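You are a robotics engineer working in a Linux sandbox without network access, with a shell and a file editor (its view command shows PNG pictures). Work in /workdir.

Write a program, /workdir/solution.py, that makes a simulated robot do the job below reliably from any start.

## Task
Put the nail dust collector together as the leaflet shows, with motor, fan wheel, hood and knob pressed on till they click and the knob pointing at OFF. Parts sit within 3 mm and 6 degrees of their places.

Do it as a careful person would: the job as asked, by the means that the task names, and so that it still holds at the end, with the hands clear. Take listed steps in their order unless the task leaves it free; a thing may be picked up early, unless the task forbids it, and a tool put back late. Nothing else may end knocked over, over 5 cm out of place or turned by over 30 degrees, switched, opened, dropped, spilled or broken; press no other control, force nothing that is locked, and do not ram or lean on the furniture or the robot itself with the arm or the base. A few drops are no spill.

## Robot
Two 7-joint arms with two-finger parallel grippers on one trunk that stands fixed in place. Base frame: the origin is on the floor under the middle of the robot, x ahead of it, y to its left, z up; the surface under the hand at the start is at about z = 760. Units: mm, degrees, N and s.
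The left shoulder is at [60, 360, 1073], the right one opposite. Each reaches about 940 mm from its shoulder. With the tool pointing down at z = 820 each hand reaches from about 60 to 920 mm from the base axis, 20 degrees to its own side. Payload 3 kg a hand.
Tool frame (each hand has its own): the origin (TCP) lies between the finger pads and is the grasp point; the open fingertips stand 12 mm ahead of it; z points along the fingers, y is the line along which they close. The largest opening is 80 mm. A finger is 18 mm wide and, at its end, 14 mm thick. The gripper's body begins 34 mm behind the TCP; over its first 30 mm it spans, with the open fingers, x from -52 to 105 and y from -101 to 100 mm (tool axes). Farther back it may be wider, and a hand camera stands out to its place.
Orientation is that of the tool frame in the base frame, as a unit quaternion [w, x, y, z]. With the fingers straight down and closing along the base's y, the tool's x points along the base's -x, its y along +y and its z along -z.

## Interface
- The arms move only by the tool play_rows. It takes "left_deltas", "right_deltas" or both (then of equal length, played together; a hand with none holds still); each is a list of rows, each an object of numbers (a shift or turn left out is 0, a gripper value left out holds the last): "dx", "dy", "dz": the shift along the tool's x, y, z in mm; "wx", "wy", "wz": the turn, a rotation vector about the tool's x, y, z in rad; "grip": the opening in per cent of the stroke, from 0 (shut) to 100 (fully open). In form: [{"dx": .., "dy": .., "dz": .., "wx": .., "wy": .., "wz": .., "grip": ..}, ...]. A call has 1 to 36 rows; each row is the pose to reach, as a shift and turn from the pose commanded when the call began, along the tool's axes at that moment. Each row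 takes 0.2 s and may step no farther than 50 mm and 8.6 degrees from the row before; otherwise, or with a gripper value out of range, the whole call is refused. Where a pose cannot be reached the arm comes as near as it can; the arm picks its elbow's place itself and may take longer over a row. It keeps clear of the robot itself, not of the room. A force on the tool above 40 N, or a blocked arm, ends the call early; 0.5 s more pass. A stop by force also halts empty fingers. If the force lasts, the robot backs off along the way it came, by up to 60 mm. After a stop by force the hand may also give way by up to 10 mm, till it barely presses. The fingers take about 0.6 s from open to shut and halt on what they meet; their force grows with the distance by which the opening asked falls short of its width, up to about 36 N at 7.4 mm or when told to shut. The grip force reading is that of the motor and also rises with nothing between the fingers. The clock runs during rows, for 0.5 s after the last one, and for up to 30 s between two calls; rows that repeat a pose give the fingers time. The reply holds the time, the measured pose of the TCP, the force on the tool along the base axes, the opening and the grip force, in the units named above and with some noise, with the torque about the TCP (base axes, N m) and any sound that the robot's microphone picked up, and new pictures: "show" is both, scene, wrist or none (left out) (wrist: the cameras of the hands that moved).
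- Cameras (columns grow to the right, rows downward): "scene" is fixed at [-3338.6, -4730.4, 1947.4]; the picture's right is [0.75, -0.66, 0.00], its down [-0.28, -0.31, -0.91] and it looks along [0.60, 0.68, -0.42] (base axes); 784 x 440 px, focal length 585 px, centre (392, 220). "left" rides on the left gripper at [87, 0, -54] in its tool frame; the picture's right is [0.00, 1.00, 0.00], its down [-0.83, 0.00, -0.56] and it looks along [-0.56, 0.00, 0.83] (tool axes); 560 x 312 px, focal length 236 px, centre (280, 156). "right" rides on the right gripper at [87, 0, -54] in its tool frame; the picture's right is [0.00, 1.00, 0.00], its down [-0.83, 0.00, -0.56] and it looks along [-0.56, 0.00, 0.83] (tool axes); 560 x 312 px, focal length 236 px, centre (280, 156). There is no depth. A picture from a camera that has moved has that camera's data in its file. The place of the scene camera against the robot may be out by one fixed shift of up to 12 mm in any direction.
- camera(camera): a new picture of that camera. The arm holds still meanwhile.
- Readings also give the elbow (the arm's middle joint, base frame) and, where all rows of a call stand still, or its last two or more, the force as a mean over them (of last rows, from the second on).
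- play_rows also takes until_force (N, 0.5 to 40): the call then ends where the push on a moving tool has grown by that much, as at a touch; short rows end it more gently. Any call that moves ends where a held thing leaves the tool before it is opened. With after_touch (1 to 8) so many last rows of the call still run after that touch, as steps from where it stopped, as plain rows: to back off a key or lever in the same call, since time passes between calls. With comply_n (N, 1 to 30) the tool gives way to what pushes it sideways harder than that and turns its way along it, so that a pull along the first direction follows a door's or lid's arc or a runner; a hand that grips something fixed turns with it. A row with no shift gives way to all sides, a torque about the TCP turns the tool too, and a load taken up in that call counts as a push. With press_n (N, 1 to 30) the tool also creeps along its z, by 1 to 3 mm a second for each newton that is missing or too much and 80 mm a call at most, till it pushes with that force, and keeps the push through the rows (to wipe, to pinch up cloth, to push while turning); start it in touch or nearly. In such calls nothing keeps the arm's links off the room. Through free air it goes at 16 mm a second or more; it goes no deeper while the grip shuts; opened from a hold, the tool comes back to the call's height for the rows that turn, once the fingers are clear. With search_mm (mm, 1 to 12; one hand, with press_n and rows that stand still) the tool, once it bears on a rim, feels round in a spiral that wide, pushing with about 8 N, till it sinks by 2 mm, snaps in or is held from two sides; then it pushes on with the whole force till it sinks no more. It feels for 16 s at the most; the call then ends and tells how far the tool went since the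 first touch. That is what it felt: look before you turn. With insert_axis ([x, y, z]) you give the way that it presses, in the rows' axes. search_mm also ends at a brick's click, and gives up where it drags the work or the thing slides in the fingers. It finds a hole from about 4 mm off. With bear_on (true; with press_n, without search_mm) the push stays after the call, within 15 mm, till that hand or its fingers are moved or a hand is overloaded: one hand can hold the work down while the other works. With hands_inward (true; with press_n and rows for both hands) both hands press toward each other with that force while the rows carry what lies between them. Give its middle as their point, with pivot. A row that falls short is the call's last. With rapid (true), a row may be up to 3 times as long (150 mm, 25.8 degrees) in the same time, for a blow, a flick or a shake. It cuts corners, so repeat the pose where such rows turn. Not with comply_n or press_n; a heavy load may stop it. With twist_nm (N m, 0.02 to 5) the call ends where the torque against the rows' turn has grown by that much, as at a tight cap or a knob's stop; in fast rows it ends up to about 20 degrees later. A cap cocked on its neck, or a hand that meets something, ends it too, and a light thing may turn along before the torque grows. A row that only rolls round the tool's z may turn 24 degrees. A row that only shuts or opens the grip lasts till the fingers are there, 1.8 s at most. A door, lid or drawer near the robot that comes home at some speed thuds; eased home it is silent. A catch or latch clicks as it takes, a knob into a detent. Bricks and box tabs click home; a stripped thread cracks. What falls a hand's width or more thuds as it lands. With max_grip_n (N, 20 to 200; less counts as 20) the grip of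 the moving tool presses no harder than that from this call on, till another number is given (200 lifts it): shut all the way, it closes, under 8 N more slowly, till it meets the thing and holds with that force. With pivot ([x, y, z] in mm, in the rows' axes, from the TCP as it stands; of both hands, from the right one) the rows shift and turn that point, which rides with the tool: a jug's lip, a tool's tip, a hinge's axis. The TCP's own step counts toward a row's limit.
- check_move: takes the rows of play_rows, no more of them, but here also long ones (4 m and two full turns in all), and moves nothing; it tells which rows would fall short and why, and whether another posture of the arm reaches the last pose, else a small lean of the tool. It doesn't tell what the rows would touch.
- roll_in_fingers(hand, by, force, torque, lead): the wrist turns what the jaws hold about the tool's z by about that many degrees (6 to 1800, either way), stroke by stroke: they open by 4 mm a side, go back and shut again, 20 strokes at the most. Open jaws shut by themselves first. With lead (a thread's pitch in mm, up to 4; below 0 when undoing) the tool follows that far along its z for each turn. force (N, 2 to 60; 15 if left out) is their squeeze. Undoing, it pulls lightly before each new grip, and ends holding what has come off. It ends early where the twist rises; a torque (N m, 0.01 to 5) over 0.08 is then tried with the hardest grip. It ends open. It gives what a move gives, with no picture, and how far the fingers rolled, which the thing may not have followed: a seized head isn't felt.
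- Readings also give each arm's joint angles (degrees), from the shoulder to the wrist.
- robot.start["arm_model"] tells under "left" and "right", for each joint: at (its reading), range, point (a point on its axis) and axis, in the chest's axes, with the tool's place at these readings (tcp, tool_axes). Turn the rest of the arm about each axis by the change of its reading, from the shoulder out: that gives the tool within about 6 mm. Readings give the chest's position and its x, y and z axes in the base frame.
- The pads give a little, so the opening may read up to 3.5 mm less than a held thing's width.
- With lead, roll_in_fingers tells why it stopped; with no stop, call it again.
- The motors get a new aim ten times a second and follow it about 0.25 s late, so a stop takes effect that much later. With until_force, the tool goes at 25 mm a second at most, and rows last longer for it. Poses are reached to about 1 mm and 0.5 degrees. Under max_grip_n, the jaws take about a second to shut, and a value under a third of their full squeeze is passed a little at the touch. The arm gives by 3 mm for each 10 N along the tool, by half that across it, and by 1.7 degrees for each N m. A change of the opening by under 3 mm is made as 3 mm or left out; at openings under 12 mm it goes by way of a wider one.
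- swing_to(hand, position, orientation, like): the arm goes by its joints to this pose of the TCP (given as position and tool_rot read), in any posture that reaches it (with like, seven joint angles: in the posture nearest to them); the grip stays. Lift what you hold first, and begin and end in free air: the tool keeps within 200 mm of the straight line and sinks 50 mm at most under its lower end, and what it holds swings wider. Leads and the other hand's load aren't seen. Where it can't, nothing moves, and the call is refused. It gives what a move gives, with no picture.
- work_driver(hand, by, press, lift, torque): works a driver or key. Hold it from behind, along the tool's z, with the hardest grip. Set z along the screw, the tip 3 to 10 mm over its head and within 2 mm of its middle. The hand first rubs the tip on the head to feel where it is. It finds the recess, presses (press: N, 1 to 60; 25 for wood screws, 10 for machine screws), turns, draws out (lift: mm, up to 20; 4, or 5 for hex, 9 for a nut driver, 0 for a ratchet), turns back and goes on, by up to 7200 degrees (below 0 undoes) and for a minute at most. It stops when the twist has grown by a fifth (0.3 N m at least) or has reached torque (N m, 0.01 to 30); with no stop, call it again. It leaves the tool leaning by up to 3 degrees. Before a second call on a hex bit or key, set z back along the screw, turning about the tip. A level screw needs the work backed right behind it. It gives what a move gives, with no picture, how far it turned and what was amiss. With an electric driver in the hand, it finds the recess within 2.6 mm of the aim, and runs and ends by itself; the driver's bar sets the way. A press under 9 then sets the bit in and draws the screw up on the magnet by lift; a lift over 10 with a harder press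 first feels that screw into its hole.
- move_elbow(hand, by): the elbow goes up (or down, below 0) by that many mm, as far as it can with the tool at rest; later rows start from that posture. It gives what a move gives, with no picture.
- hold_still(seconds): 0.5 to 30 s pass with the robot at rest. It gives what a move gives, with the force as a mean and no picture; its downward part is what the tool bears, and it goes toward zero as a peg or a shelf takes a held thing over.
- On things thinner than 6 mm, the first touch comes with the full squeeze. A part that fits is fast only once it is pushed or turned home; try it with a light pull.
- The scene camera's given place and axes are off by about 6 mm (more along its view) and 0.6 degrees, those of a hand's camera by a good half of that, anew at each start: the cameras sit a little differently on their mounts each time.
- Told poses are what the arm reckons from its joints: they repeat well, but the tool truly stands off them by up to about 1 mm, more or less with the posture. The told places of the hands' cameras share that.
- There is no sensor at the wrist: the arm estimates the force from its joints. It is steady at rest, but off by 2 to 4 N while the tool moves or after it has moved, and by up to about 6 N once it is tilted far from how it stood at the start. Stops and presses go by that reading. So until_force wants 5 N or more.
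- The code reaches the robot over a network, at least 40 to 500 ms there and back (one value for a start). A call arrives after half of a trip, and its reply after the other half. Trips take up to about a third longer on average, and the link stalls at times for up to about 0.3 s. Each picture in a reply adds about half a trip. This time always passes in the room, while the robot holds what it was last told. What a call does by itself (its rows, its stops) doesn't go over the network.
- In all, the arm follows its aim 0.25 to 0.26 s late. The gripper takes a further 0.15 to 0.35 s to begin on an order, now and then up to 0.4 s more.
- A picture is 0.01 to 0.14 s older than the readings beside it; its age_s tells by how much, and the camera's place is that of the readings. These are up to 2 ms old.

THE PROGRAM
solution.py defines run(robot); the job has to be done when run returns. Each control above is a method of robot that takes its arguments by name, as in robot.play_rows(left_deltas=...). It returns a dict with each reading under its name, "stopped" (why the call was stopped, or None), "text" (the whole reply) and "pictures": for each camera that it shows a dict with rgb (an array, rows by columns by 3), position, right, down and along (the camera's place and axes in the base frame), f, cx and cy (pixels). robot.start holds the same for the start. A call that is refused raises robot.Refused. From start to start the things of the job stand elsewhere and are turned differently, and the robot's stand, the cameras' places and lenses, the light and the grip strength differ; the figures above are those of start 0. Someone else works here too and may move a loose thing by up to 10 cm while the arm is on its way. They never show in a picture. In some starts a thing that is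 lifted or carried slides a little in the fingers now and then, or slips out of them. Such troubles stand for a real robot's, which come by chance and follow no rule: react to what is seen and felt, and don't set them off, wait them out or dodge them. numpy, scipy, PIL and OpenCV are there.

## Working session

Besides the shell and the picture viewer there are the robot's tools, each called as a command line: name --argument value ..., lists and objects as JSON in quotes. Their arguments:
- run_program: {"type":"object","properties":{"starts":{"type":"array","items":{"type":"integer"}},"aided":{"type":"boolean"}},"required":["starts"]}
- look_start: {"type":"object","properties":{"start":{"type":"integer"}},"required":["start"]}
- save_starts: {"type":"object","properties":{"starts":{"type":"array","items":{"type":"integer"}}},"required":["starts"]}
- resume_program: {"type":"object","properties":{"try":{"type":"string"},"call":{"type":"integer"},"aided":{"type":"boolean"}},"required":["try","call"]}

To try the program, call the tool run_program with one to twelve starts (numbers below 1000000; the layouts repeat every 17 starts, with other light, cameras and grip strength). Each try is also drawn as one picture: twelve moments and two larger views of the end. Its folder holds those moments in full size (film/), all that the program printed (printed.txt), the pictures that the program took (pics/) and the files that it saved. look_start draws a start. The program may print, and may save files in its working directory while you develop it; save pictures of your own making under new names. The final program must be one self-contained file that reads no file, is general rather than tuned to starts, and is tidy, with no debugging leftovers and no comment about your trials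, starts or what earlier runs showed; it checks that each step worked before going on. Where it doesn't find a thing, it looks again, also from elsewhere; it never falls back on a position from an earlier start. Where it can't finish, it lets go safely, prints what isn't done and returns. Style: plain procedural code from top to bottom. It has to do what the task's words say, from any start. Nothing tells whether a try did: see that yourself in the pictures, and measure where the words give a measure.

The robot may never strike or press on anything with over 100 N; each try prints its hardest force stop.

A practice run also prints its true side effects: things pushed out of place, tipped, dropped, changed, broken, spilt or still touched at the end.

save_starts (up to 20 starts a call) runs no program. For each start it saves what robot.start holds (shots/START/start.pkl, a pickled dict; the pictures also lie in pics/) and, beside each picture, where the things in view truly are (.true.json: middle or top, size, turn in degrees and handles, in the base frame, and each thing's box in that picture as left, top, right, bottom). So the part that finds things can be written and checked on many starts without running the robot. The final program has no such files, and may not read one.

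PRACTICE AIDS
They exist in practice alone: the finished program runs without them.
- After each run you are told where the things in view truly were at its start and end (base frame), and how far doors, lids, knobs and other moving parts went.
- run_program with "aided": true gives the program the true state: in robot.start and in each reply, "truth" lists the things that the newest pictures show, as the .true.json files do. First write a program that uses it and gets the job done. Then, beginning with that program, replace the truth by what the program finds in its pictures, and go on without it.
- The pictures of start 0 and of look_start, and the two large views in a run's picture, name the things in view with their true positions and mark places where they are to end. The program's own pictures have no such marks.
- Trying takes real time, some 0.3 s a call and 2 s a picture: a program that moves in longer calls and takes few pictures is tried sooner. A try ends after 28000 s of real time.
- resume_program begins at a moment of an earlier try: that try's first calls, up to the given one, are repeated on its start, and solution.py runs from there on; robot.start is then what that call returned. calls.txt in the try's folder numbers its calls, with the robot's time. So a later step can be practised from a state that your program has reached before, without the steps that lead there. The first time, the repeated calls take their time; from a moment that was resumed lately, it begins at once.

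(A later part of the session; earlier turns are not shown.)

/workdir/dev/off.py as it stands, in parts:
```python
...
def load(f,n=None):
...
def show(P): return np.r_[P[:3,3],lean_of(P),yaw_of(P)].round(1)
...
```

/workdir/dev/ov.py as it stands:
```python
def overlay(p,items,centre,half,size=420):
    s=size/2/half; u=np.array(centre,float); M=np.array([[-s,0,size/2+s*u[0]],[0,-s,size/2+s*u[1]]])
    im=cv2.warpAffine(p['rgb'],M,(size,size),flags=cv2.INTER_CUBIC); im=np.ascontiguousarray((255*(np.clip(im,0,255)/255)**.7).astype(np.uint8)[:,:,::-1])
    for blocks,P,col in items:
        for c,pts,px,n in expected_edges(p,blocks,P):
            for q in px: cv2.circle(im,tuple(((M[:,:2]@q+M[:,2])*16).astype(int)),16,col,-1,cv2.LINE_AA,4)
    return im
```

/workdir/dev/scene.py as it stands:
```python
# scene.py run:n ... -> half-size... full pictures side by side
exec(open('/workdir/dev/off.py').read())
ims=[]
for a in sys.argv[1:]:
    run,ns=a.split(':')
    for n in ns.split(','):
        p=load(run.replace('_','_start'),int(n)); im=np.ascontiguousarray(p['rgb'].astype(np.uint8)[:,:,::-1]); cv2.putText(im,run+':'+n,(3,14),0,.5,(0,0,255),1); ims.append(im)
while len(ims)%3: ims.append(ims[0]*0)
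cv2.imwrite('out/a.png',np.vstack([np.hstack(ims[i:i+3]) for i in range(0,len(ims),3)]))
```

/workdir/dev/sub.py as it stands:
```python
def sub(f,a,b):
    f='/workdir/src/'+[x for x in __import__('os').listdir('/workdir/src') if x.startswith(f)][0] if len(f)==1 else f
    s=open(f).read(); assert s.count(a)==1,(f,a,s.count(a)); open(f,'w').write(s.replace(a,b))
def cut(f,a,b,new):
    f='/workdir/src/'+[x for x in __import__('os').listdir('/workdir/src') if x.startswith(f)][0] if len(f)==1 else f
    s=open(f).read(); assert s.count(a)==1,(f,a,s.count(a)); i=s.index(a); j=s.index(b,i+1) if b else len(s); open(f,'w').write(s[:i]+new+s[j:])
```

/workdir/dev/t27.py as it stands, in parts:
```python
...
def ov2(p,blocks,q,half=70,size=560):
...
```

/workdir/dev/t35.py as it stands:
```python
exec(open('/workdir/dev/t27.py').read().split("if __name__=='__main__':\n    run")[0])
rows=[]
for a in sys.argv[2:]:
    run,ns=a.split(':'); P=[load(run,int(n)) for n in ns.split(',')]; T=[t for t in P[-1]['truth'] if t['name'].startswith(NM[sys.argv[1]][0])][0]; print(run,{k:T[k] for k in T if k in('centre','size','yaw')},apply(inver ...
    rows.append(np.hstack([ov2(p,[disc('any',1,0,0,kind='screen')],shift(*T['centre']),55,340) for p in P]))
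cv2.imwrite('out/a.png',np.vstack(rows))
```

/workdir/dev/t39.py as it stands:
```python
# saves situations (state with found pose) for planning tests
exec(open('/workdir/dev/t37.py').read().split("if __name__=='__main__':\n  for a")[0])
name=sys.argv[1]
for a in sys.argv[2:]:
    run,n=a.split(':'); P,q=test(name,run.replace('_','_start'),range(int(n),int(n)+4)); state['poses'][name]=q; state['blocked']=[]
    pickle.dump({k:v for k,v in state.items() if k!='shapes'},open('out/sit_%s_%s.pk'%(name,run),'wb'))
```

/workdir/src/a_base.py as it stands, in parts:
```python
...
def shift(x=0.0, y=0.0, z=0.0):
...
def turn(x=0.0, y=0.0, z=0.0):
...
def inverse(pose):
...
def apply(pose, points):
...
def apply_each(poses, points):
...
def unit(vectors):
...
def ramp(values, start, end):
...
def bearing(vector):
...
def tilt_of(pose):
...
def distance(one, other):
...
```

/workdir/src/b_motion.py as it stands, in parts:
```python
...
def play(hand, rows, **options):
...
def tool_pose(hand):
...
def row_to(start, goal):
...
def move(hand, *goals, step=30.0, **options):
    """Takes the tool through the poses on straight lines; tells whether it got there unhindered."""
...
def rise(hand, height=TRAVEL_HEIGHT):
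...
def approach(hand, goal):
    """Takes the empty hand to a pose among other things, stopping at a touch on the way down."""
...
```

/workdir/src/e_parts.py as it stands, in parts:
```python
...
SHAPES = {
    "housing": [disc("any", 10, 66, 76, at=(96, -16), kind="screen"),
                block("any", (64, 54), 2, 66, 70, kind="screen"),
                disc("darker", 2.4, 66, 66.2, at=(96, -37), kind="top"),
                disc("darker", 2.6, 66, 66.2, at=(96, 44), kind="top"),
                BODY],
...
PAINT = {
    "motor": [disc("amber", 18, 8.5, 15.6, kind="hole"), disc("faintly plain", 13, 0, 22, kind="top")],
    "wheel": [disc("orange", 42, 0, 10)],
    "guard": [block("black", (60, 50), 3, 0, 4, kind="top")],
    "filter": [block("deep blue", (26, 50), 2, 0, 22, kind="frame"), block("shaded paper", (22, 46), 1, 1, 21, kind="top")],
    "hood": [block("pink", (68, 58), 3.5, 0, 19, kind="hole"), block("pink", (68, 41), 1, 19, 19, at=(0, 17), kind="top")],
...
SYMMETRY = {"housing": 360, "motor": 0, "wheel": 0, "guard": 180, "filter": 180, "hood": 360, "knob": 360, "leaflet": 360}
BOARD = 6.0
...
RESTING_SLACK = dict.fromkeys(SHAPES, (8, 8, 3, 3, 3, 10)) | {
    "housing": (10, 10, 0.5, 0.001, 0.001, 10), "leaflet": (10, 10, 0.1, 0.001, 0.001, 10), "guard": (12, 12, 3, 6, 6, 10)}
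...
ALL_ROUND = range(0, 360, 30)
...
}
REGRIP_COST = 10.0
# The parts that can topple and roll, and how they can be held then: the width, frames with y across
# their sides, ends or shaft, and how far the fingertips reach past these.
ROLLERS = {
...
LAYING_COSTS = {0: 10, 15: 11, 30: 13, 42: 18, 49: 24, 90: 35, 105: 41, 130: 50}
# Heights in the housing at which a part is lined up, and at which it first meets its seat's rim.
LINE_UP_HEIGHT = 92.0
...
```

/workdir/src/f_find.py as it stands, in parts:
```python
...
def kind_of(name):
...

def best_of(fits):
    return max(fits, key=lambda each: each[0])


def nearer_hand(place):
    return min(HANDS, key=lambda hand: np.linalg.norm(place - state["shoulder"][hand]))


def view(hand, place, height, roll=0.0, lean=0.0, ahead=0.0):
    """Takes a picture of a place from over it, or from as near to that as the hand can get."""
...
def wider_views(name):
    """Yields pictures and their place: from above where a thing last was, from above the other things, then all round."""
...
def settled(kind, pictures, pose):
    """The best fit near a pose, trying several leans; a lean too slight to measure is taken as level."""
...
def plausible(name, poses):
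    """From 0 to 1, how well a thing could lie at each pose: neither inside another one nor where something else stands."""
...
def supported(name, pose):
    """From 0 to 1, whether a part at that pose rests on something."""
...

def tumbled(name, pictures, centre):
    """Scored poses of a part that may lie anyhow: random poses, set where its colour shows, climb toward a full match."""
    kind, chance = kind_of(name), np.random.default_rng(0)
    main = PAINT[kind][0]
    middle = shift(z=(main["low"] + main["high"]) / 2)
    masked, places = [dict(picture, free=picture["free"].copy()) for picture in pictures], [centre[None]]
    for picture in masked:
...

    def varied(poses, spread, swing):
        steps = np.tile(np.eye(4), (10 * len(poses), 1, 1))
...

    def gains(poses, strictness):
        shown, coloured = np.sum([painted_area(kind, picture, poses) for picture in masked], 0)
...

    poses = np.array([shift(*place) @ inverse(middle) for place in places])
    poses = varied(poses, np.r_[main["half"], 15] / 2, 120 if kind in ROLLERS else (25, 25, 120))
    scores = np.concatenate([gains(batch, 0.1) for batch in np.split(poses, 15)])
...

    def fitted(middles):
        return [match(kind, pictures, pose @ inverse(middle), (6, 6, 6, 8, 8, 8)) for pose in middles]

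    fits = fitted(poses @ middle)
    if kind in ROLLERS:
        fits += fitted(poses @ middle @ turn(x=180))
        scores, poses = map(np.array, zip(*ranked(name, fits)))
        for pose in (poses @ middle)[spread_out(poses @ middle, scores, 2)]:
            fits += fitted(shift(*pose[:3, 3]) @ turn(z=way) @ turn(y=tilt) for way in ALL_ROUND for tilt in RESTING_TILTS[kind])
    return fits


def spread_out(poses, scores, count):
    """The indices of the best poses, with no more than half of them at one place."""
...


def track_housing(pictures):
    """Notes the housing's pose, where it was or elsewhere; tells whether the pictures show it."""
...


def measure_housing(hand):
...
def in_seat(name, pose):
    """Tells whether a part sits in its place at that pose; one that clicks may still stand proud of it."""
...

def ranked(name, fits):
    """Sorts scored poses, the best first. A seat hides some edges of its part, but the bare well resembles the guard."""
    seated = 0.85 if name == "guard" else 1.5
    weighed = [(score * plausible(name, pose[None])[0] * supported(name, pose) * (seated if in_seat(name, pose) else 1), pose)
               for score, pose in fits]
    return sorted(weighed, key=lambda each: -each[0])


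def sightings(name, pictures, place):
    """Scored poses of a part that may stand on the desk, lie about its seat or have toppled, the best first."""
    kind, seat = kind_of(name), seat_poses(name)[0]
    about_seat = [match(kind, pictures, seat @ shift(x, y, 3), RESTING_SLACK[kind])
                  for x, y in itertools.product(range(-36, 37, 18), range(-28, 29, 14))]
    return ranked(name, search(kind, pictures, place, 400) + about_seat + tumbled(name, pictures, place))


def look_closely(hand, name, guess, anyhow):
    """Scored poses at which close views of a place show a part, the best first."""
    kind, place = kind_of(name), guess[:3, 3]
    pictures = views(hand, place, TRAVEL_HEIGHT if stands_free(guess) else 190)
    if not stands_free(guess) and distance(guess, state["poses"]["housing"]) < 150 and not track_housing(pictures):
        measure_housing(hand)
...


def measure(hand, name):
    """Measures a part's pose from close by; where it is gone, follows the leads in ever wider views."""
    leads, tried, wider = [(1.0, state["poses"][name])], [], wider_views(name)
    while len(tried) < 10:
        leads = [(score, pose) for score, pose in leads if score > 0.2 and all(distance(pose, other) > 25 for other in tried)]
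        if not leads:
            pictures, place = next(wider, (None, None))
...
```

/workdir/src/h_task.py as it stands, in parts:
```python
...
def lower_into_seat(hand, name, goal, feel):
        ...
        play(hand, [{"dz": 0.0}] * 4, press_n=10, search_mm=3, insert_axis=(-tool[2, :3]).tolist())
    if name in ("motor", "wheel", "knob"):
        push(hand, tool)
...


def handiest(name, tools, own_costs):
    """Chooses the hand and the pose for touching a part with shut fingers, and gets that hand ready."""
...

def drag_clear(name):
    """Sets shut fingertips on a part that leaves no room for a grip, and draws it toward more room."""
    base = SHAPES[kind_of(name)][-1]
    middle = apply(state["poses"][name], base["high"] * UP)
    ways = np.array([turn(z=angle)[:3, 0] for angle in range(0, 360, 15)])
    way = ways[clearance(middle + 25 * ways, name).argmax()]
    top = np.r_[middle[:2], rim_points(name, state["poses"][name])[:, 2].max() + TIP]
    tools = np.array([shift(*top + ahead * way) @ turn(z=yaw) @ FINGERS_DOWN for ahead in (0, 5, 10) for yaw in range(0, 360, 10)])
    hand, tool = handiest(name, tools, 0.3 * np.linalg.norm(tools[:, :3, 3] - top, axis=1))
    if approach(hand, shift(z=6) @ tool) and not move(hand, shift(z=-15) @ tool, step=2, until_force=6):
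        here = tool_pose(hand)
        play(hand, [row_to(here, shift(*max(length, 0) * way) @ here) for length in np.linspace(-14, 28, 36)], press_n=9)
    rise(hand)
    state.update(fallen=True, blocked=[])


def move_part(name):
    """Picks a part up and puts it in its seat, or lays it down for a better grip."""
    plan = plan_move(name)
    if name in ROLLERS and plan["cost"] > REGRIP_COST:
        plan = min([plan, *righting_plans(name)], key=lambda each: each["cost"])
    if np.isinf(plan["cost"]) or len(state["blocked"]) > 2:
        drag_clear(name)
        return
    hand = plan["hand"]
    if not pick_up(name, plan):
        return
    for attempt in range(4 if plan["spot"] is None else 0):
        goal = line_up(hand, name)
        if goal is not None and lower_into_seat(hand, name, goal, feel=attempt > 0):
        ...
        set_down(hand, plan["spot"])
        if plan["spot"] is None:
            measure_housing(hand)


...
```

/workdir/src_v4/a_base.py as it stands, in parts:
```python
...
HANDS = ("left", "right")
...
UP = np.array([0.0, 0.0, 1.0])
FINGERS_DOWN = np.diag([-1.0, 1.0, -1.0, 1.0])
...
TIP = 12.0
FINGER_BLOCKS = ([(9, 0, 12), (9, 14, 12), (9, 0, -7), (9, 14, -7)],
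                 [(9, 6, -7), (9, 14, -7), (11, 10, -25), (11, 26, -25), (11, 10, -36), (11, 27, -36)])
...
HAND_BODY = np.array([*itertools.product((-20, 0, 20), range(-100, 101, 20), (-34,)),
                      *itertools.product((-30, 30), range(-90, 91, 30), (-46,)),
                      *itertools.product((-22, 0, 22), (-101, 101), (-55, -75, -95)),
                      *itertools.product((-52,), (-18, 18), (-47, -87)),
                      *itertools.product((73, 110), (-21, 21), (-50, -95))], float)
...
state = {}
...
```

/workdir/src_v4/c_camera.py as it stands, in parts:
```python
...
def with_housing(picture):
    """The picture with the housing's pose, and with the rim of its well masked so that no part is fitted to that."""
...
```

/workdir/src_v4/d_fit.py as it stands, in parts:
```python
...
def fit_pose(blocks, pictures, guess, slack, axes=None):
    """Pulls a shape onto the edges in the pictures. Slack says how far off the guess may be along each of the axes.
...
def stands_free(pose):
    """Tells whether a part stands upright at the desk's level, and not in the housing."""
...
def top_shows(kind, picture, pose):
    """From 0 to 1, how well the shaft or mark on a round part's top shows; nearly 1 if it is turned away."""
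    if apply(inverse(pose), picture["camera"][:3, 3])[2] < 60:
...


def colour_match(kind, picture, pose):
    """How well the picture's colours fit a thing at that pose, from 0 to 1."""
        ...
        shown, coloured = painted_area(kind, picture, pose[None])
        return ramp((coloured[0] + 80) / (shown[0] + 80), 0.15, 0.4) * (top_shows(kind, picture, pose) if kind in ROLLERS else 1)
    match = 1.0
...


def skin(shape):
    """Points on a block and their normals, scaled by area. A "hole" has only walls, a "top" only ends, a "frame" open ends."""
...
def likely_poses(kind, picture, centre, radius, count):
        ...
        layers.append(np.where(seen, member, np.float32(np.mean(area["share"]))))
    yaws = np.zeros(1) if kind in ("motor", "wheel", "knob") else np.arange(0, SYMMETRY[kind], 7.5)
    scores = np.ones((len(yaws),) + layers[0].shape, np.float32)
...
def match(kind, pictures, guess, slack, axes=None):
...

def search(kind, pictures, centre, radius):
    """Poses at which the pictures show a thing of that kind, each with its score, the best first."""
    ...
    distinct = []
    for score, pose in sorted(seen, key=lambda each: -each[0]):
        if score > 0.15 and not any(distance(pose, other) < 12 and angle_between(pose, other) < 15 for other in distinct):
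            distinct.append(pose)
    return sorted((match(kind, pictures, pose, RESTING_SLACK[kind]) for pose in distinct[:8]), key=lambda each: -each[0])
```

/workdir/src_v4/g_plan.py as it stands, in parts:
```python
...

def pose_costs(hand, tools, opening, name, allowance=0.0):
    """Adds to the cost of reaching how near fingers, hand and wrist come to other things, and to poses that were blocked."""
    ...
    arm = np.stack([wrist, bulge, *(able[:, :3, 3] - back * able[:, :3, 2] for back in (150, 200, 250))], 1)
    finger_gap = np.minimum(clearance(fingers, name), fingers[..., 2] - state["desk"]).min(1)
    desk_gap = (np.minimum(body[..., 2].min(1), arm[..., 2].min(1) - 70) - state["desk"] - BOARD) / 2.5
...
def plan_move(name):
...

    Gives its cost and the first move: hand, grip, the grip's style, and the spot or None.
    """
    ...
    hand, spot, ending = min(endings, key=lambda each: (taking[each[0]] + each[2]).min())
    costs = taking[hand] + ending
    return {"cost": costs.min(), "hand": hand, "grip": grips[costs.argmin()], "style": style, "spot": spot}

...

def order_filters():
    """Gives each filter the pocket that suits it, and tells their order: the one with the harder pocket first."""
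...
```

```bash
cd /workdir && python3 dev/t35.py wheel 027_start15:27,28,29,30 && cp out/a.png out/b.png && python3 dev/scene.py 027_0:82,83,84,85 && python3 -c "
import cv2,numpy as np
a=cv2.imread('out/a.png'); b=cv2.imread('out/b.png'); a=cv2.resize(a,(b.shape[1],int(a.shape[0]*b.shape[1]/a.shape[1]))); cv2.imwrite('out/a.png',np.vstack([b,a]))"
```

```text
027_start15 {'centre': [653.0, 263.0, 807.0], 'size': [86.0, 86.0, 21.0], 'yaw': 70.0} [-14.84   0.12  44.87]
```

View /workdir/out/a.png

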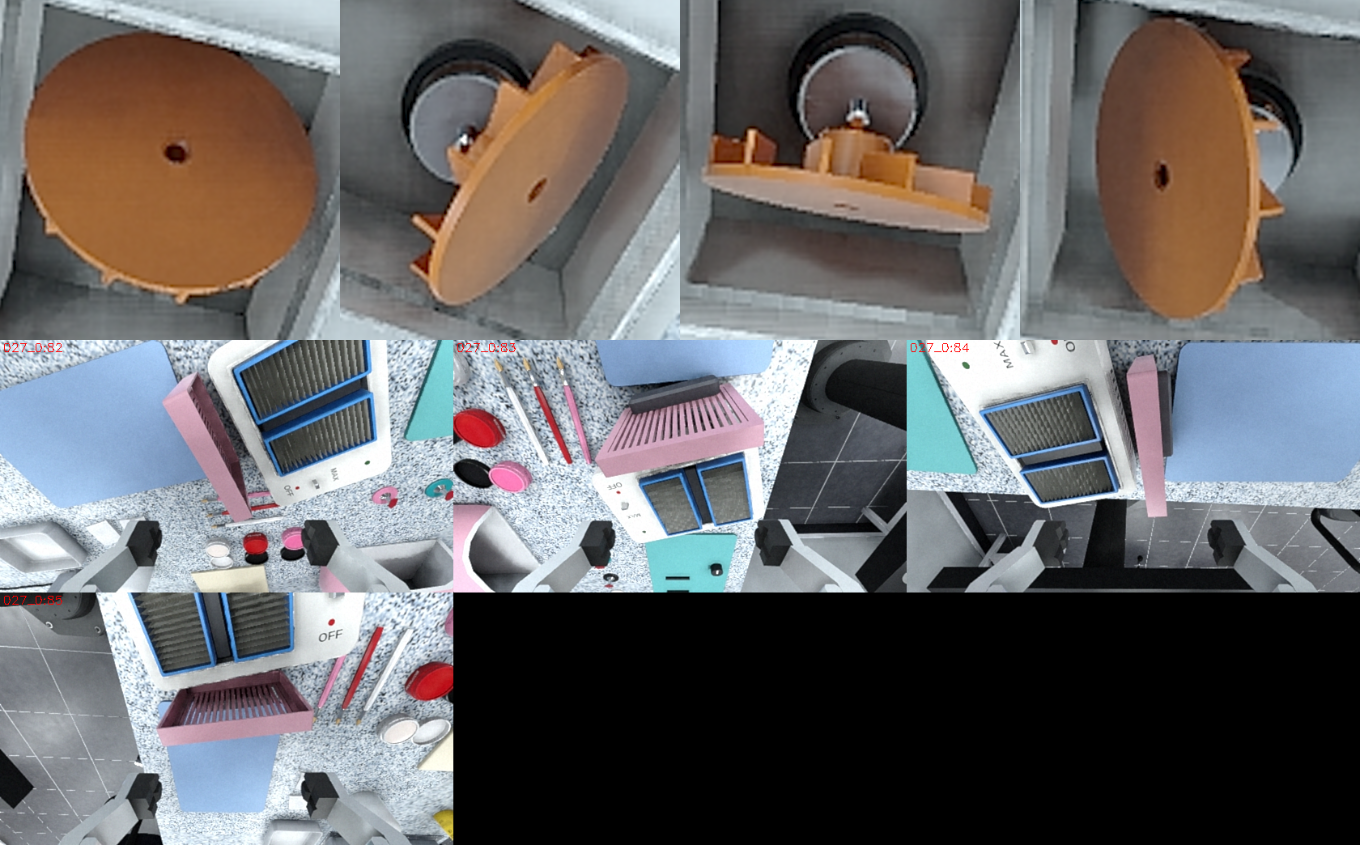

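```bash
cd /workdir && cat > /tmp/e.py <<'EOF'
exec(open('/workdir/dev/sub.py').read())
cut('e','# The parts that can topple','# Heights in the housing','''ROUND = ("motor", "wheel", "knob")
# The parts that can roll, and the tilts at which they come to rest.
ROLLERS = {"motor": (90, 142), "knob": (90, 180)}
# How a toppled part can be held: the width, frames with y across its sides, ends, shaft or edge,
# and how far the fingertips reach past these.
ACROSS = (turn(x=90), turn(x=-90))
HOLDS = {
    "motor": [(36, [shift(z=z) @ turn(z=spin) for z in (3, 7, 11, 17) for spin in ALL_ROUND], 5.5),
              (22.2, [shift(z=11.1) @ across for across in ACROSS], -4.5),
              (6, [shift(z=31) @ turn(z=spin) for spin in ALL_ROUND], 4)],
    "knob": [(28, [shift(z=z) @ turn(z=spin) for z in (2, 5, 8, 12) for spin in ALL_ROUND], 5.5),
             (16, [shift(z=8) @ across for across in ACROSS], 2)],
    "wheel": [(13, [turn(z=spin) @ shift(36, 0, 6.5) @ across for spin in ALL_ROUND for across in ACROSS], 8)],
    "guard": [(3, [shift(x, y, 1.5) @ across for x in (-53, -25, 25, 53) for y in (-43, 0, 43) for across in ACROSS], 8)],
    "filter": [(22, [shift(x, y, 11) @ across for x, y in ((-22, 0), (22, 0), (0, -46), (0, 46)) for across in ACROSS], 8)],
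    "hood": [(19, [shift(x, y, 9.5) @ across for x, y in ((-64, 0), (64, 0), (0, 54)) for across in ACROSS], 8),
             (35, [shift(0, -51, 17.6) @ across for across in ACROSS], 9)],
}
# How far askew the fingers may close on a toppled part, what it costs to let it go at a tilt (up to 49 degrees
# it falls upright), and the steepest tilt that is still of use.
SKEWS = (0, 12, -12, 24, -24)
LAYING_COSTS = {0: 10, 15: 11, 30: 13, 42: 18, 49: 24, 90: 35, 100: 39, 110: 44, 130: 50}
STEEPEST_LAYING = dict.fromkeys(HOLDS, 49) | {"motor": 130, "knob": 110}
''')
sub('d','(top_shows(kind, picture, pose) if kind in ROLLERS else 1)','(top_shows(kind, picture, pose) if kind in ROUND else 1)')
sub('d','if kind in ("motor", "wheel", "knob") else','if kind in ROUND else')
sub('h','if name in ("motor", "wheel", "knob"):','if name in ROUND:')
sub('d',"how well the shaft or mark on","how well the shaft, hub or mark on")
sub('f','120 if kind in ROLLERS else (25, 25, 120))','120 if kind in ROLLERS else (40, 40, 120))')
cut('f','    def fitted(middles)','def spread_out','''    def fitted(middles):
        return [match(kind, pictures, pose @ inverse(middle), (6, 6, 6, 8, 8, 8))
                for pose in middles if kind != "filter" or tilt_of(pose) <= 90]

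    fits = ranked(name, fitted([*poses @ middle, *poses @ middle @ turn(y=180)]))
    scores, poses = map(np.array, zip(*fits))
    return fits + fitted(shift(*pose[:3, 3]) @ turn(z=way) @ turn(y=tilt) for way in ALL_ROUND for tilt in ROLLERS.get(kind, ())
                         for pose in poses[spread_out(poses @ middle, scores, 2)] @ middle)


''')
sub('g','def pose_costs(hand, tools, opening, name, allowance=0.0):','def pose_costs(hand, tools, opening, name, allowance=0.0, floor=0.0):')
sub('g','fingers[..., 2] - state["desk"]).min(1)','fingers[..., 2] - state["desk"] - floor).min(1)')
sub('g','''    Gives its cost and the first move: hand, grip, the grip's style, and the spot or None.''','''    Gives its cost and the first move: hand, grip, the grip's style and risk, and the spot or None.''')
cut('g','    costs = taking[hand] + ending\n','def order_filters','''    best = np.argmin(taking[hand] + ending)
    return {"cost": taking[hand][best] + ending[best], "risk": taking[hand][best], "hand": hand, "grip": grips[best],
            "style": style, "spot": spot}


def layings(name, grip):
    """Poses of a held part that touch the floor at the origin, tilted so that the hand leans less, and their costs."""
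    hinge, middle = unit(np.cross(UP, grip[:3, 2])), shift(z=SHAPES[kind_of(name)][-1]["high"] / 2)
    tilts = [tilt for tilt in LAYING_COSTS if tilt <= STEEPEST_LAYING[kind_of(name)]]
    poses = [turn(*tilt * hinge) @ inverse(middle) for tilt in tilts]
    return np.array([shift(z=-lowest_point(name, pose)) @ pose for pose in poses]), [LAYING_COSTS[tilt] for tilt in tilts]


def righting_plans(name):
    """Ways to take a toppled part and to lay it down as nearly upright as the hand allows."""
    kind, pose, spots = kind_of(name), state["poses"][name], free_spots(name)
    places = spots[:, :3, 3]
    spot_costs = 4 * ramp(clearance(places + 15 * UP, name), 70, 20) + np.linalg.norm(places - pose[:3, 3], axis=1) / 200
    few = np.argsort(spot_costs + np.random.default_rng(0).uniform(0, 3, len(spots)))[:100]
    rolled = turn(z=bearing(pose[2]) * (kind in ROUND))
    floor = np.clip(lowest_point(name, pose) - state["desk"], 0, BOARD)
    for (width, frames, past), hand in itertools.product(HOLDS[kind], HANDS):
        def costs_of(tools, floor):
            leaning = (tilt_of(tools @ FINGERS_DOWN) / 28) ** 3 + 20 * tools[..., 2, 1] ** 2
            return pose_costs(hand, tools, width + 9, name, floor=floor) + leaning

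        style = {"open": width + 9, "width": width, "release": width + 9}
        grips = np.array([rolled @ frame @ turn(y=lean) @ turn(z=skew) @ shift(z=TIP - past) @ FINGERS_DOWN
                          for frame, lean, skew in itertools.product(frames, range(0, 360, 4), SKEWS)])
        taking = costs_of(pose @ grips, floor) + np.resize(np.abs(SKEWS) / 2.5, len(grips))
        taking[clearance(apply_each(pose @ grips, HAND_BODY), None).min(1) < 0] = np.inf
        for index in np.argsort(taking)[:160:2]:
            laid, laying_costs = layings(name, grips[index])
            ends = spots[few, None] @ laid
            costs = taking[index] + costs_of(ends @ grips[index], BOARD) + spot_costs[few, None] + laying_costs
            yield {"cost": costs.min(), "risk": taking[index], "hand": hand, "grip": grips[index], "style": style,
                   "spot": ends.reshape(-1, 4, 4)[costs.argmin()]}


''')
cut('h','def drag_clear','    hand = plan["hand"]\n','''def drag_clear(name):
    """Sets shut fingertips on a part that leaves no room for a grip, and draws it toward more room."""
    pose, shapes = state["poses"][name], SHAPES[kind_of(name)]
    surface, size = apply(pose, np.concatenate([skin(shape)[0] for shape in shapes])), shapes[-1]["half"]
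    ways = np.array([turn(z=angle)[:3, 0] for angle in range(0, 360, 15)]) * (16 + 0.6 * size.max())
    room = np.minimum(clearance(surface + ways[:, None], name), 40).mean(1) + 40
    way = ways[np.argmax(room * (0.1 + plausible(name, np.array([shift(*each / 2) @ pose for each in ways]))))]
    middle, tools = apply(pose, shapes[-1]["high"] * UP), []
    for share in (0, 0.3, 0.6):
        place = middle + share * size.min() * unit(way)
        top = surface[np.hypot(*(surface - place).T[:2]) < 14, 2].max(initial=state["desk"] - TIP)
        tools += [shift(*place[:2], top + TIP) @ turn(z=yaw) @ FINGERS_DOWN for yaw in range(0, 360, 10)]
    hand, tool = handiest(name, np.array(tools), np.repeat([0, 1.5, 3], 36))
    if approach(hand, shift(z=8) @ tool) and not move(hand, shift(z=-15) @ tool, step=2, until_force=6):
        here = tool_pose(hand)
        play(hand, [row_to(here, shift(*max(share, 0) * way) @ here) for share in np.linspace(-0.5, 1, 36)], press_n=9)
    rise(hand)
    state.update(fallen=True, blocked=[])


def move_part(name):
    """Picks a part up and puts it in its seat, or lays it down for a better grip."""
    plan = plan_move(name)
    if plan["cost"] > REGRIP_COST and (name in ROLLERS or tilt_of(state["poses"][name]) > 30):
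        plan = min([plan, *righting_plans(name)], key=lambda each: each["cost"])
    if np.isinf(plan["cost"]) or plan["risk"] > MAX_RISK * (1 - len(state["blocked"]) / 3):
        drag_clear(name)
        return
''')
sub('h','''        if plan["spot"] is None:
            measure_housing(hand)
''','''        state["fallen"] |= not stands_free(state["poses"][name])
        if plan["spot"] is None:
            measure_housing(hand)
''')
sub('e','REGRIP_COST = 10.0\n','REGRIP_COST = 10.0\nMAX_RISK = 33.0\n')
EOF
python3 /tmp/e.py; cat > dev/t40.py <<'EOF'
exec(open('/workdir/dev/off.py').read())
def tell(p): return 'cost %.1f risk %.1f %s'%(p['cost'],p['risk'],p['hand'])
def sit(f):
    state.update(pickle.load(open(f,'rb'))); state['shapes']=dict(SHAPES); n=f.split('_')[1]
    return n
if __name__=='__main__':
  for f in sys.argv[1:]:
    name=sit(f); q=state['poses'][name]; t=time.time()
    p=plan_move(name); print(f[8:-3],'at',show(inverse(state['poses']['housing'])@q)[:3],'tilt %.0f'%tilt_of(q),tell(p),end=' ')
    if (name in ROLLERS or tilt_of(q)>30) and p['cost']>10:
        p=min(righting_plans(name),key=lambda e:e['cost']); print('||',tell(p),'w',p['style']['width'],'\n    take',show(q@p['grip']@FINGERS_DOWN).round(),'put',show(p['spot']@p['grip']@FINGERS_DOWN).round(),'end tilt %.0f'%tilt_of(p['spot']),'%.1fs'%(time.time()-t),end='')
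    print()
EOF
python3 dev/t39.py wheel 027_15:27; python3 dev/t39.py hood 027_0:77 027_0:82 027_7:77; python3 dev/t39.py "filter 1" 027_11:43; python3 dev/t39.py knob 027_9:68 027_9:79 027_6:90 027_6:102;  python3 dev/t40.py out/sit_*.pk
```

```text
027_start15 27 0.65 tilt 122 [-0.5 -0.3  0.7  0. ] next 0.08 tilt 56 d 15 10s
027_start0 77 0.76 tilt 119 [  -2.7   15.1   -6.9 -179. ] next 0.23 tilt 45 d 15 16s
027_start0 82 0.19 tilt 30 [  -9.1   22.7    7.2 -169.4] next 0.17 tilt 0 d 43 14s
027_start7 77 0.85 tilt 5 [-0.6 -0.3  0.3  0.4] next 0.82 tilt 174 d 19 14s
027_start11 43 0.79 tilt 40 [-0.1  0.1  1.1  0.4] next 0.29 tilt 5 d 20 13s
027_start9 68 0.78 tilt 178 [  1.    0.2  -0.7 109.5] next 0.53 tilt 151 d 4 13s
027_start9 79 0.80 tilt 177 [  -0.2    0.6   -0.9 -106.3] next 0.57 tilt 115 d 8 13s
027_start6 90 0.88 tilt 89 [  0.7  -0.6  -0.1 -10.6] next 0.56 tilt 91 d 16 12s
027_start6 102 0.76 tilt 178 [  0.9  -0.7  -1.  172.4] next 0.60 tilt 112 d 8 13s
filter 1_027_11 at [147.8  39.1  22.1] tilt 40 cost 25.4 risk 19.5 right || cost inf risk inf left w 22 
    take [ 664. -122.  783.  -19.   88.  143.] put [ 695. -391.  784.    0.   90.   90.] end tilt 0 2.6s
hood_027_0 at [ -2.9 -75.6  50.2] tilt 30 cost 0.8 risk 0.0 right 
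hood_027_7 at [-30.  139.6   6.5] tilt 5 cost 66.2 risk 56.1 right 
knob_027_6 at [ 356.5 -138.1   21.4] tilt 178 cost inf risk inf left || cost 50.0 risk 0.8 right w 28 
    take [ 511. -314.  789.   23.    3.  102.] put [ 537. -304.  791.  -37.   27.   54.] end tilt 110 4.1s
knob_027_9 at [ -87.2 -141.7   15.8] tilt 177 cost inf risk inf left || cost 52.8 risk 1.7 right w 28 
    take [524. 149. 779.  -2. -23.  -4.] put [554. 221. 788. -21. -46. 155.] end tilt 110 6.4s
motor_017_7 at [-31.4  27.5  34.8] tilt 142 cost inf risk inf left || cost inf risk inf left w 36 
    take [ 706.   90.  792.  -29. -139.  -12.] put [617. 319. 779.  -0.   0. 117.] end tilt 0 20.1s
motor_019_8 at [ -81.7 -140.3   16.2] tilt 91 cost inf risk inf left || cost 26.0 risk 8.5 left w 36 
    take [527. 246. 772.  24.  20. -38.] put [570. 340. 776. -28. -11. -57.] end tilt 30 18.1s
motor_022_0 at [-0.  -0.2  8.2] tilt 0 cost 1.0 risk 0.4 left 
motor_022_11 at [ 5.3 -5.3 34.5] tilt 140 cost inf risk inf left || cost 62.3 risk 14.6 left w 36 
    take [ 614.   46.  805.   -0.    0. -133.] put [610. 195. 798. -33.  22.  32.] end tilt 100 22.8s
motor_022_15 at [-0.6 -0.1  9.6] tilt 0 cost 0.7 risk 0.1 left 
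motor_022_16 at [ 21.5 103.4  -0.8] tilt 0 cost 2.2 risk 1.2 left 
motor_022_2 at [  74.6 -148.6    3.3] tilt 12 cost 1.5 risk 0.4 left 
motor_022_6 at [-16.    1.4  14.5] tilt 0 cost 0.5 risk 0.0 left 
motor_022_7 at [-0.5 -0.2  8.9] tilt 0 cost 0.8 risk 0.3 left 
motor_022_9 at [-23.6 -15.7  25.5] tilt 91 cost inf risk inf left || cost inf risk inf left w 36 
    take [640.  79. 786. -65. -64. -45.] put [ 578.  188.  775.   -0.    0. -153.] end tilt 0 25.4s
wheel_027_15 at [-23.4   0.1  51.2] tilt 122 cost inf risk inf left || cost inf risk inf left w 13 
    take [ 656.  247.  840.    1.   90. -149.] put [627. 427. 775. -76.  48. 148.] end tilt 0 4.9s
```

```bash
cd /workdir && cat > /tmp/e.py <<'EOF'
exec(open('/workdir/dev/sub.py').read())
sub('f','if kind != "filter" or tilt_of(pose) <= 90]','if kind in ROUND or tilt_of(pose) < 100]')
EOF
python3 /tmp/e.py; cat > dev/t45.py <<'EOF'
exec(open('/workdir/dev/t40.py').read().split("if __name__=='__main__':\n  for f")[0])
for f in sys.argv[1:]:
    name=sit(f); kind=kind_of(name); pose=state['poses'][name]; rolled = turn(z=bearing(pose[2]) * (kind in ROUND))
    for (width,frames,past) in HOLDS[kind]:
        P=list(itertools.product(range(len(frames)),range(0,360,4)))
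        grips=np.array([rolled@frames[i]@turn(y=l)@shift(z=TIP-past)@FINGERS_DOWN for i,l in P]); T=pose@grips; ok=tilt_of(T@FINGERS_DOWN)<60; T=T[ok]
        finger = np.concatenate(FINGER_BLOCKS) + [0, (width+9) / 2, 0]
        F=apply_each(T, np.concatenate([finger * [x, y, 1] for x in (1, -1) for y in (1, -1)])); B=apply_each(T,HAND_BODY)
        fg=clearance(F,name).min(1); bg=clearance(B,None).min(1); dg=B[...,2].min(1)-state['desk']-6; m=np.min([fg,bg,dg],0)
        print(f,width,len(T))
        for i in np.argsort(-m)[:4]: print('  ',np.array(P)[ok][i],'%.0f'%tilt_of(T[i]@FINGERS_DOWN),np.r_[fg[i],bg[i],dg[i]].round(1),[reach_costs(h,T[i]).round(1) for h in HANDS])
EOF
python3 dev/t45.py out/sit_wheel_027_15.pk "out/sit_filter 1_027_11.pk"; cat > dev/t46.py <<'EOF'
exec(open('/workdir/dev/t37.py').read().split("if __name__=='__main__':\n  for a")[0])
run='027_start0'; P=[load(run,n) for n in range(82,86)]; state['map']=pickle.load(open('runs/'+run+'/map.pk','rb')); state['held']=None; P=[with_housing(p) for p in P]
g=state['poses']['hood']; R=[]
for a in (0,10,20,30,40):
    q=g@shift(y=-58)@turn(x=a)@shift(y=58); s,q=match('hood',P,q,(6,6,6,8,8,8)); s,q=settled('hood',P,q); R.append((s,q))
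    print(a,'%.2f'%s,tilt_of(q).round(),err('hood',q,P[-1]['truth']).round(1),fit_pose(SHAPES['hood'],P,q,np.ones(6))[1],[round(colour_match('hood',p,q),2) for p in P],plausible('hood',q[None]),supported('hood',q))
q=best_of(R)[1]; cv2.imwrite('out/a.png',np.hstack([ov2(p,SHAPES['hood'],q,130,340) for p in P]))
EOF
python3 dev/t46.py
```

```text
out/sit_wheel_027_15.pk 13 636
   [ 0 92] 32 [12.9 -9.2 50.3] [np.float64(0.9), np.float64(1.2)]
   [ 1 88] 32 [12.9 -9.2 50.3] [np.float64(0.0), np.float64(1.2)]
   [ 1 92] 32 [12.9 -9.2 50.3] [np.float64(0.0), np.float64(2.2)]
   [ 0 88] 32 [12.9 -9.2 50.3] [np.float64(0.8), np.float64(2.2)]
out/sit_filter 1_027_11.pk 22 160
   [ 5 92] 50 [ -7.9 -25.4 -27.6] [np.float64(0.2), np.float64(0.0)]
   [ 4 88] 50 [ -7.9 -25.4 -27.6] [np.float64(0.2), np.float64(0.8)]
   [ 4 92] 50 [-10.5 -25.7 -27.6] [np.float64(0.2), np.float64(0.9)]
   [ 5 88] 50 [-10.5 -25.7 -27.6] [np.float64(0.3), np.float64(0.0)]
0 0.21 69.0 [-4.2  8.9 -5.5  2.4] [0.3  0.28 0.16 0.13] [np.float64(1.0), np.float64(1.0), np.float64(1.0), np.float64(1.0)] [1.] 1.0
10 0.83 86.0 [0.5 0.7 0.5 0.2] [0.84 0.85 0.71 0.91] [np.float64(1.0), np.float64(1.0), np.float64(1.0), np.float64(1.0)] [1.] 1.0
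20 0.31 77.0 [ 2.8 -7.6  2.7  1. ] [0.32 0.32 0.36 0.29] [np.float64(1.0), np.float64(1.0), np.float64(1.0), np.float64(1.0)] [1.] 1.0
30 0.08 91.0 [  2.  -18.6   4.7   3.9] [0.1  0.16 0.02 0.14] [np.float64(0.1), np.float64(1.0), np.float64(0.0), np.float64(1.0)] [1.] 1.0
40 0.07 100.0 [  1.6 -28.9   8.    3.2] [0.07 0.23 0.01 0.09] [np.float64(0.0), np.float64(0.83), np.float64(0.0), np.float64(0.76)] [1.] 1.0
```

```bash
cd /workdir && cat > /tmp/e.py <<'EOF'
exec(open('/workdir/dev/sub.py').read())
sub('f','''def tumbled(name, pictures, centre):
    """Scored poses of a part that may lie anyhow: random poses, set where its colour shows, climb toward a full match."""
    kind, chance = kind_of(name), np.random.default_rng(0)
    main = PAINT[kind][0]
    middle = shift(z=(main["low"] + main["high"]) / 2)
''','''def middle_of(name):
    main = PAINT[kind_of(name)][0]
    return shift(z=(main["low"] + main["high"]) / 2)


def spread_out(name, poses, scores, count):
    """The best poses, with no more than half of them at one place."""
    poses = poses[np.argsort(-scores)[:1000]]
    places = (poses @ middle_of(name))[:, :3, 3]
    return poses[np.tril(np.linalg.norm(places[:, None] - places, axis=-1) < 30).sum(1) <= count / 2][:count]


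def varied(name, poses, spread, swing, chance):
    """Each pose, followed by nine that are shifted and turned at random about the part's middle."""
    steps = np.tile(np.eye(4), (10 * len(poses), 1, 1))
    steps[:, :3, :3] = Rotation.from_rotvec(chance.normal(0, swing, (len(steps), 3)), degrees=True).as_matrix()
    steps[:, :3, 3] = chance.normal(0, spread, (len(steps), 3))
    steps[::10] = np.eye(4)
    return np.repeat(poses @ middle_of(name), 10, 0) @ steps @ inverse(middle_of(name))


def colour_guesses(name, pictures, centre, chance):
    """Rough poses of a part that may lie anyhow: random ones, set where its colour shows, climb toward a full match."""
    kind, main = kind_of(name), PAINT[kind_of(name)][0]
''')
cut('f','    def varied(poses, spread, swing):','    def gains','')
cut('f','    poses = np.array([shift(*place) @ inverse(middle) for','def track_housing','''    poses = np.array([shift(*place) for place in places]) @ inverse(middle_of(name))
    poses = varied(name, poses, np.r_[main["half"], 15] / 2, 120 if kind in ROLLERS else (40, 40, 120), chance)
    scores = np.concatenate([gains(batch, 0.1) for batch in np.split(poses, 15)])
    for spread, count in zip(np.geomspace(8, 0.7, 30), np.geomspace(150, 12, 30).astype(int)):
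        options = varied(name, spread_out(name, poses, scores, count), spread, 2 * spread, chance)
        scores = gains(options, 0.35).reshape(-1, 10)
        poses, scores = options[10 * np.arange(len(scores)) + scores.argmax(1)], scores.max(1)
    return poses


def tumbled(name, pictures, centre):
    """Scored poses of a part that may lie anyhow: the rough ones are fitted, then turned over, laid at rest and jostled."""
    kind, middle, chance, fits = kind_of(name), middle_of(name), np.random.default_rng(0), []

    def best_with(guesses):
        fits.extend(ranked(name, [match(kind, pictures, pose, (6, 6, 6, 8, 8, 8)) for pose in guesses]))
        scores, poses = map(np.array, zip(*fits))
        return spread_out(name, poses, scores, 2)

    rough = colour_guesses(name, pictures, centre, chance)
    best = best_with([*rough, *rough @ middle @ turn(y=180) @ inverse(middle)])
    best = best_with(shift(*place) @ turn(z=way) @ turn(y=tilt) @ inverse(middle)
                     for place in (best @ middle)[:, :3, 3] for way in ALL_ROUND for tilt in ROLLERS.get(kind, ()))
    for _ in range(5):
        if best_of(fits)[0] < 0.6:
            best = best_with(varied(name, best, 5, 8, chance))
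    return fits


''')
cut('f','def ranked','def look_closely','''def ranked(name, fits):
    """Weighs scored poses by how likely they are and sorts them, the best first.

    A seat hides some edges of its part, but the bare well resembles the guard. Only round parts turn right over.
    """
    seated, weighed = 0.85 if name == "guard" else 1.5, []
    for score, pose in fits:
        odds = plausible(name, pose[None])[0] * supported(name, pose) * (name in ROUND or tilt_of(pose) < 100)
        weighed.append((score * odds * (seated if in_seat(name, pose) else 1), pose))
    return best_first(weighed)


def sightings(name, pictures, place):
    """Scored poses of a part that may stand on the desk, lie about its seat or have toppled, the best first."""
    kind, seat = kind_of(name), seat_poses(name)[0]
    about_seat = [match(kind, pictures, seat @ shift(x, y, 3), RESTING_SLACK[kind])
                  for x, y in itertools.product(range(-36, 37, 18), range(-28, 29, 14))]
    return best_first(ranked(name, search(kind, pictures, place, 400) + about_seat) + tumbled(name, pictures, place))


''')
cut('f','def best_of','def nearer_hand','')
sub('d','def search(kind','''def best_of(fits):
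    return max(fits, key=lambda each: each[0])


def best_first(fits):
    return sorted(fits, key=lambda each: -each[0])


def search(kind''')
sub('d','sorted(seen, key=lambda each: -each[0])','best_first(seen)')
sub('d','sorted((match(kind, pictures, pose, RESTING_SLACK[kind]) for pose in distinct[:8]), key=lambda each: -each[0])','best_first(match(kind, pictures, pose, RESTING_SLACK[kind]) for pose in distinct[:8])')
cut('f','    leads, tried, wider =','        if not leads:','''    leads, tried, wider = [(0.3, state["poses"][name])], [], wider_views(name)
    while len(tried) < 10:
        leads = [(score, pose) for score, pose in leads if score > 0.2 + 0.35 * sum(distance(pose, other) < 25 for other in tried)]
''')
sub('g','''        grips = np.array([rolled @ frame @ turn(y=lean) @ turn(z=skew) @ shift(z=TIP - past) @ FINGERS_DOWN
                          for frame, lean, skew in itertools.product(frames, range(0, 360, 4), SKEWS)])''','''        grips = np.array([rolled @ frame @ turn(y=lean) @ skew @ shift(z=TIP - past) @ FINGERS_DOWN
                          for frame, lean, skew in itertools.product(frames, range(0, 360, 4), skews)])''')
sub('g','''    floor = np.clip(''','''    skews = [turn(z=skew) if kind in ROLLERS else turn(x=skew) for skew in SKEWS]
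    floor = np.clip(''')
sub('g','''        taking[clearance(apply_each(pose @ grips, HAND_BODY), None).min(1) < 0] = np.inf
        for index in np.argsort(taking)[:160:2]:
''','''        good = np.argsort(taking)[:1500]
        for index in good[clearance(apply_each(pose @ grips[good], HAND_BODY), None).min(1) > 0][:160:2]:
''')
EOF
python3 /tmp/e.py; python3 dev/t39.py hood 027_0:82; cp out/sit_hood_027_0.pk out/sit_hood_027_0b.pk; python3 dev/t39.py hood 027_0:77;  python3 dev/t40.py out/sit_hood_027_0*.pk out/sit_wheel*
```

```text
027_start0 82 0.22 tilt 27 [ 3.6 -4.2 -6.7  1.5] next 0.20 tilt 30 d 33 23s
027_start0 77 0.76 tilt 61 [-0.4  1.6  0.3 -0.1] next 0.30 tilt 52 d 9 20s
hood_027_0 at [ -1.9 -82.8  51.2] tilt 61 cost 57.8 risk 47.7 right || cost 32.2 risk 9.8 right w 19 
    take [692. -96. 868.  -4.  -4.  11.] put [ 684. -146.  855.  -23.   -8.   19.] end tilt 42 5.5s
hood_027_0b at [   0.4 -104.7   35.8] tilt 27 cost 0.1 risk 0.0 right 
wheel_027_15 at [-23.4   0.1  51.2] tilt 122 cost inf risk inf left || cost 56.1 risk 8.8 left w 13 
    take [652. 246. 844.  20.  -2.  -2.] put [665. 427. 835. -51. -14.  15.] end tilt 49 3.5s
```

```bash
cd /workdir && cat > /tmp/e.py <<'EOF'
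exec(open('/workdir/dev/sub.py').read())
cut('f','    best = best_with(shift(*place) @ turn(z=way)','    for _ in range(5)','''    spins = (0,) if kind in ROUND else range(0, SYMMETRY[kind], 90)
    rests = [turn(z=way) @ turn(y=tilt) @ turn(z=spin) for way in ALL_ROUND for tilt in ROLLERS.get(kind, (85,)) for spin in spins]
    best = best_with(shift(*place) @ rest @ inverse(middle) for place in (best @ middle)[:, :3, 3] for rest in rests)
''')
EOF
python3 /tmp/e.py; python3 dev/t39.py hood 027_0:82; cp out/sit_hood_027_0.pk out/sit_hood_027_0b.pk; python3 dev/t39.py hood 027_0:77;  python3 dev/t40.py out/sit_hood_027_0b.pk; for r in 022_start0 022_start11 022_start15 022_start16 022_start2 022_start6 022_start7 022_start9; do python3 dev/t34.py $r motor | grep -A1 DROP | grep pic | cut -c1-60 | sed "s/^/$r/"; done; python3 dev/t34.py 027_ | grep -E -A1 "DROP|^027|=====" | grep -E "^027|pic|DROP|=====" | awk '/^027/{r=$1} /=====/{p=$2; if($2=="filter")p=p"_"$3} /DROP/{d=1;next} d&&/pic/{printf "%s %s %s %s; ", r,p,$2,$3; d=0}'
```

```text
027_start0 82 0.48 tilt 86 [ 10.7   1.4  -9.4 -89.8] next 0.25 tilt 85 d 27 25s
027_start0 77 0.76 tilt 61 [-0.4  1.6  0.3 -0.1] next 0.30 tilt 52 d 9 24s
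hood_027_0b at [  8.8 -91.3  47.5] tilt 86 cost 3.6 risk 3.2 right 
022_start0   #59 pic22 0.34 [ 77. 209.  25.] lean [-32.8, -38.3]
022_start11   #60 pic22 0.56 [-7. -2. 16.] lean [30.2, -9.6]
022_start15   #59 pic22 0.38 [-205.   -8.   45.] lean [39.1, -1.4]
022_start16   #59 pic22 0.36 [17.  3. 29.] lean [-17.2, 16.9]
022_start2   #59 pic22 0.71 [  75. -149.    3.] lean [13.2, -3.3]
022_start2   #94 pic31 0.65 [  59. -129.   -1.] lean [0.0, 0.0]
022_start2   #127 pic40 0.59 [  50. -114.    0.] lean [2.2, -4.7]
022_start6   #59 pic22 0.36 [-50. -83.   5.] lean [-0.0, -0.0]
022_start7   #59 pic22 0.39 [-96. -38.   7.] lean [-5.0, 5.2]
022_start9   #59 pic22 0.51 [-24. -15.  25.] lean [62.5, 62.4]
027_start0 motor failed ; 027_start0 wheel pic31 1.29; 027_start0 guard pic38 0.58; 027_start0 filter_2 pic49 0.81; 027_start0 hood pic66 0.77; 027_start0 hood pic76 0.85; 027_start11 wheel pic26 0.92; 027_start11 guard pic35 0.82; 027_start11 filter_1 pic46 0.79; 027_start11 hood pic90 1.25; 027_start11 knob pic97 0.51; 027_start15 wheel pic26 0.31; 027_start16 wheel pic26 0.73; 027_start16 guard pic35 0.67; 027_start16 filter_2 pic42 0.84; 027_start2 wheel pic26 0.84; 027_start2 guard pic35 0.54; 027_start2 filter_1 pic46 0.86; 027_start2 hood pic63 0.79; 027_start2 knob pic72 0.98; 027_start6 wheel pic26 0.54; 027_start6 guard pic35 0.79; 027_start6 filter_1 pic54 0.83; 027_start6 hood pic72 0.86; 027_start6 knob pic85 0.28; 027_start7 wheel pic26 0.61; 027_start7 guard pic39 0.53; 027_start7 filter_1 pic54 0.72; 027_start7 hood pic67 0.89; 027_start7 hood pic72 0.84; 027_start9 wheel pic26 1.18; 027_start9 guard pic33 0.74; 027_start9 filter_1 pic44 0.83; 027_start9 hood pic57 0.86; 027_start9 knob pic67 0.76; 
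```

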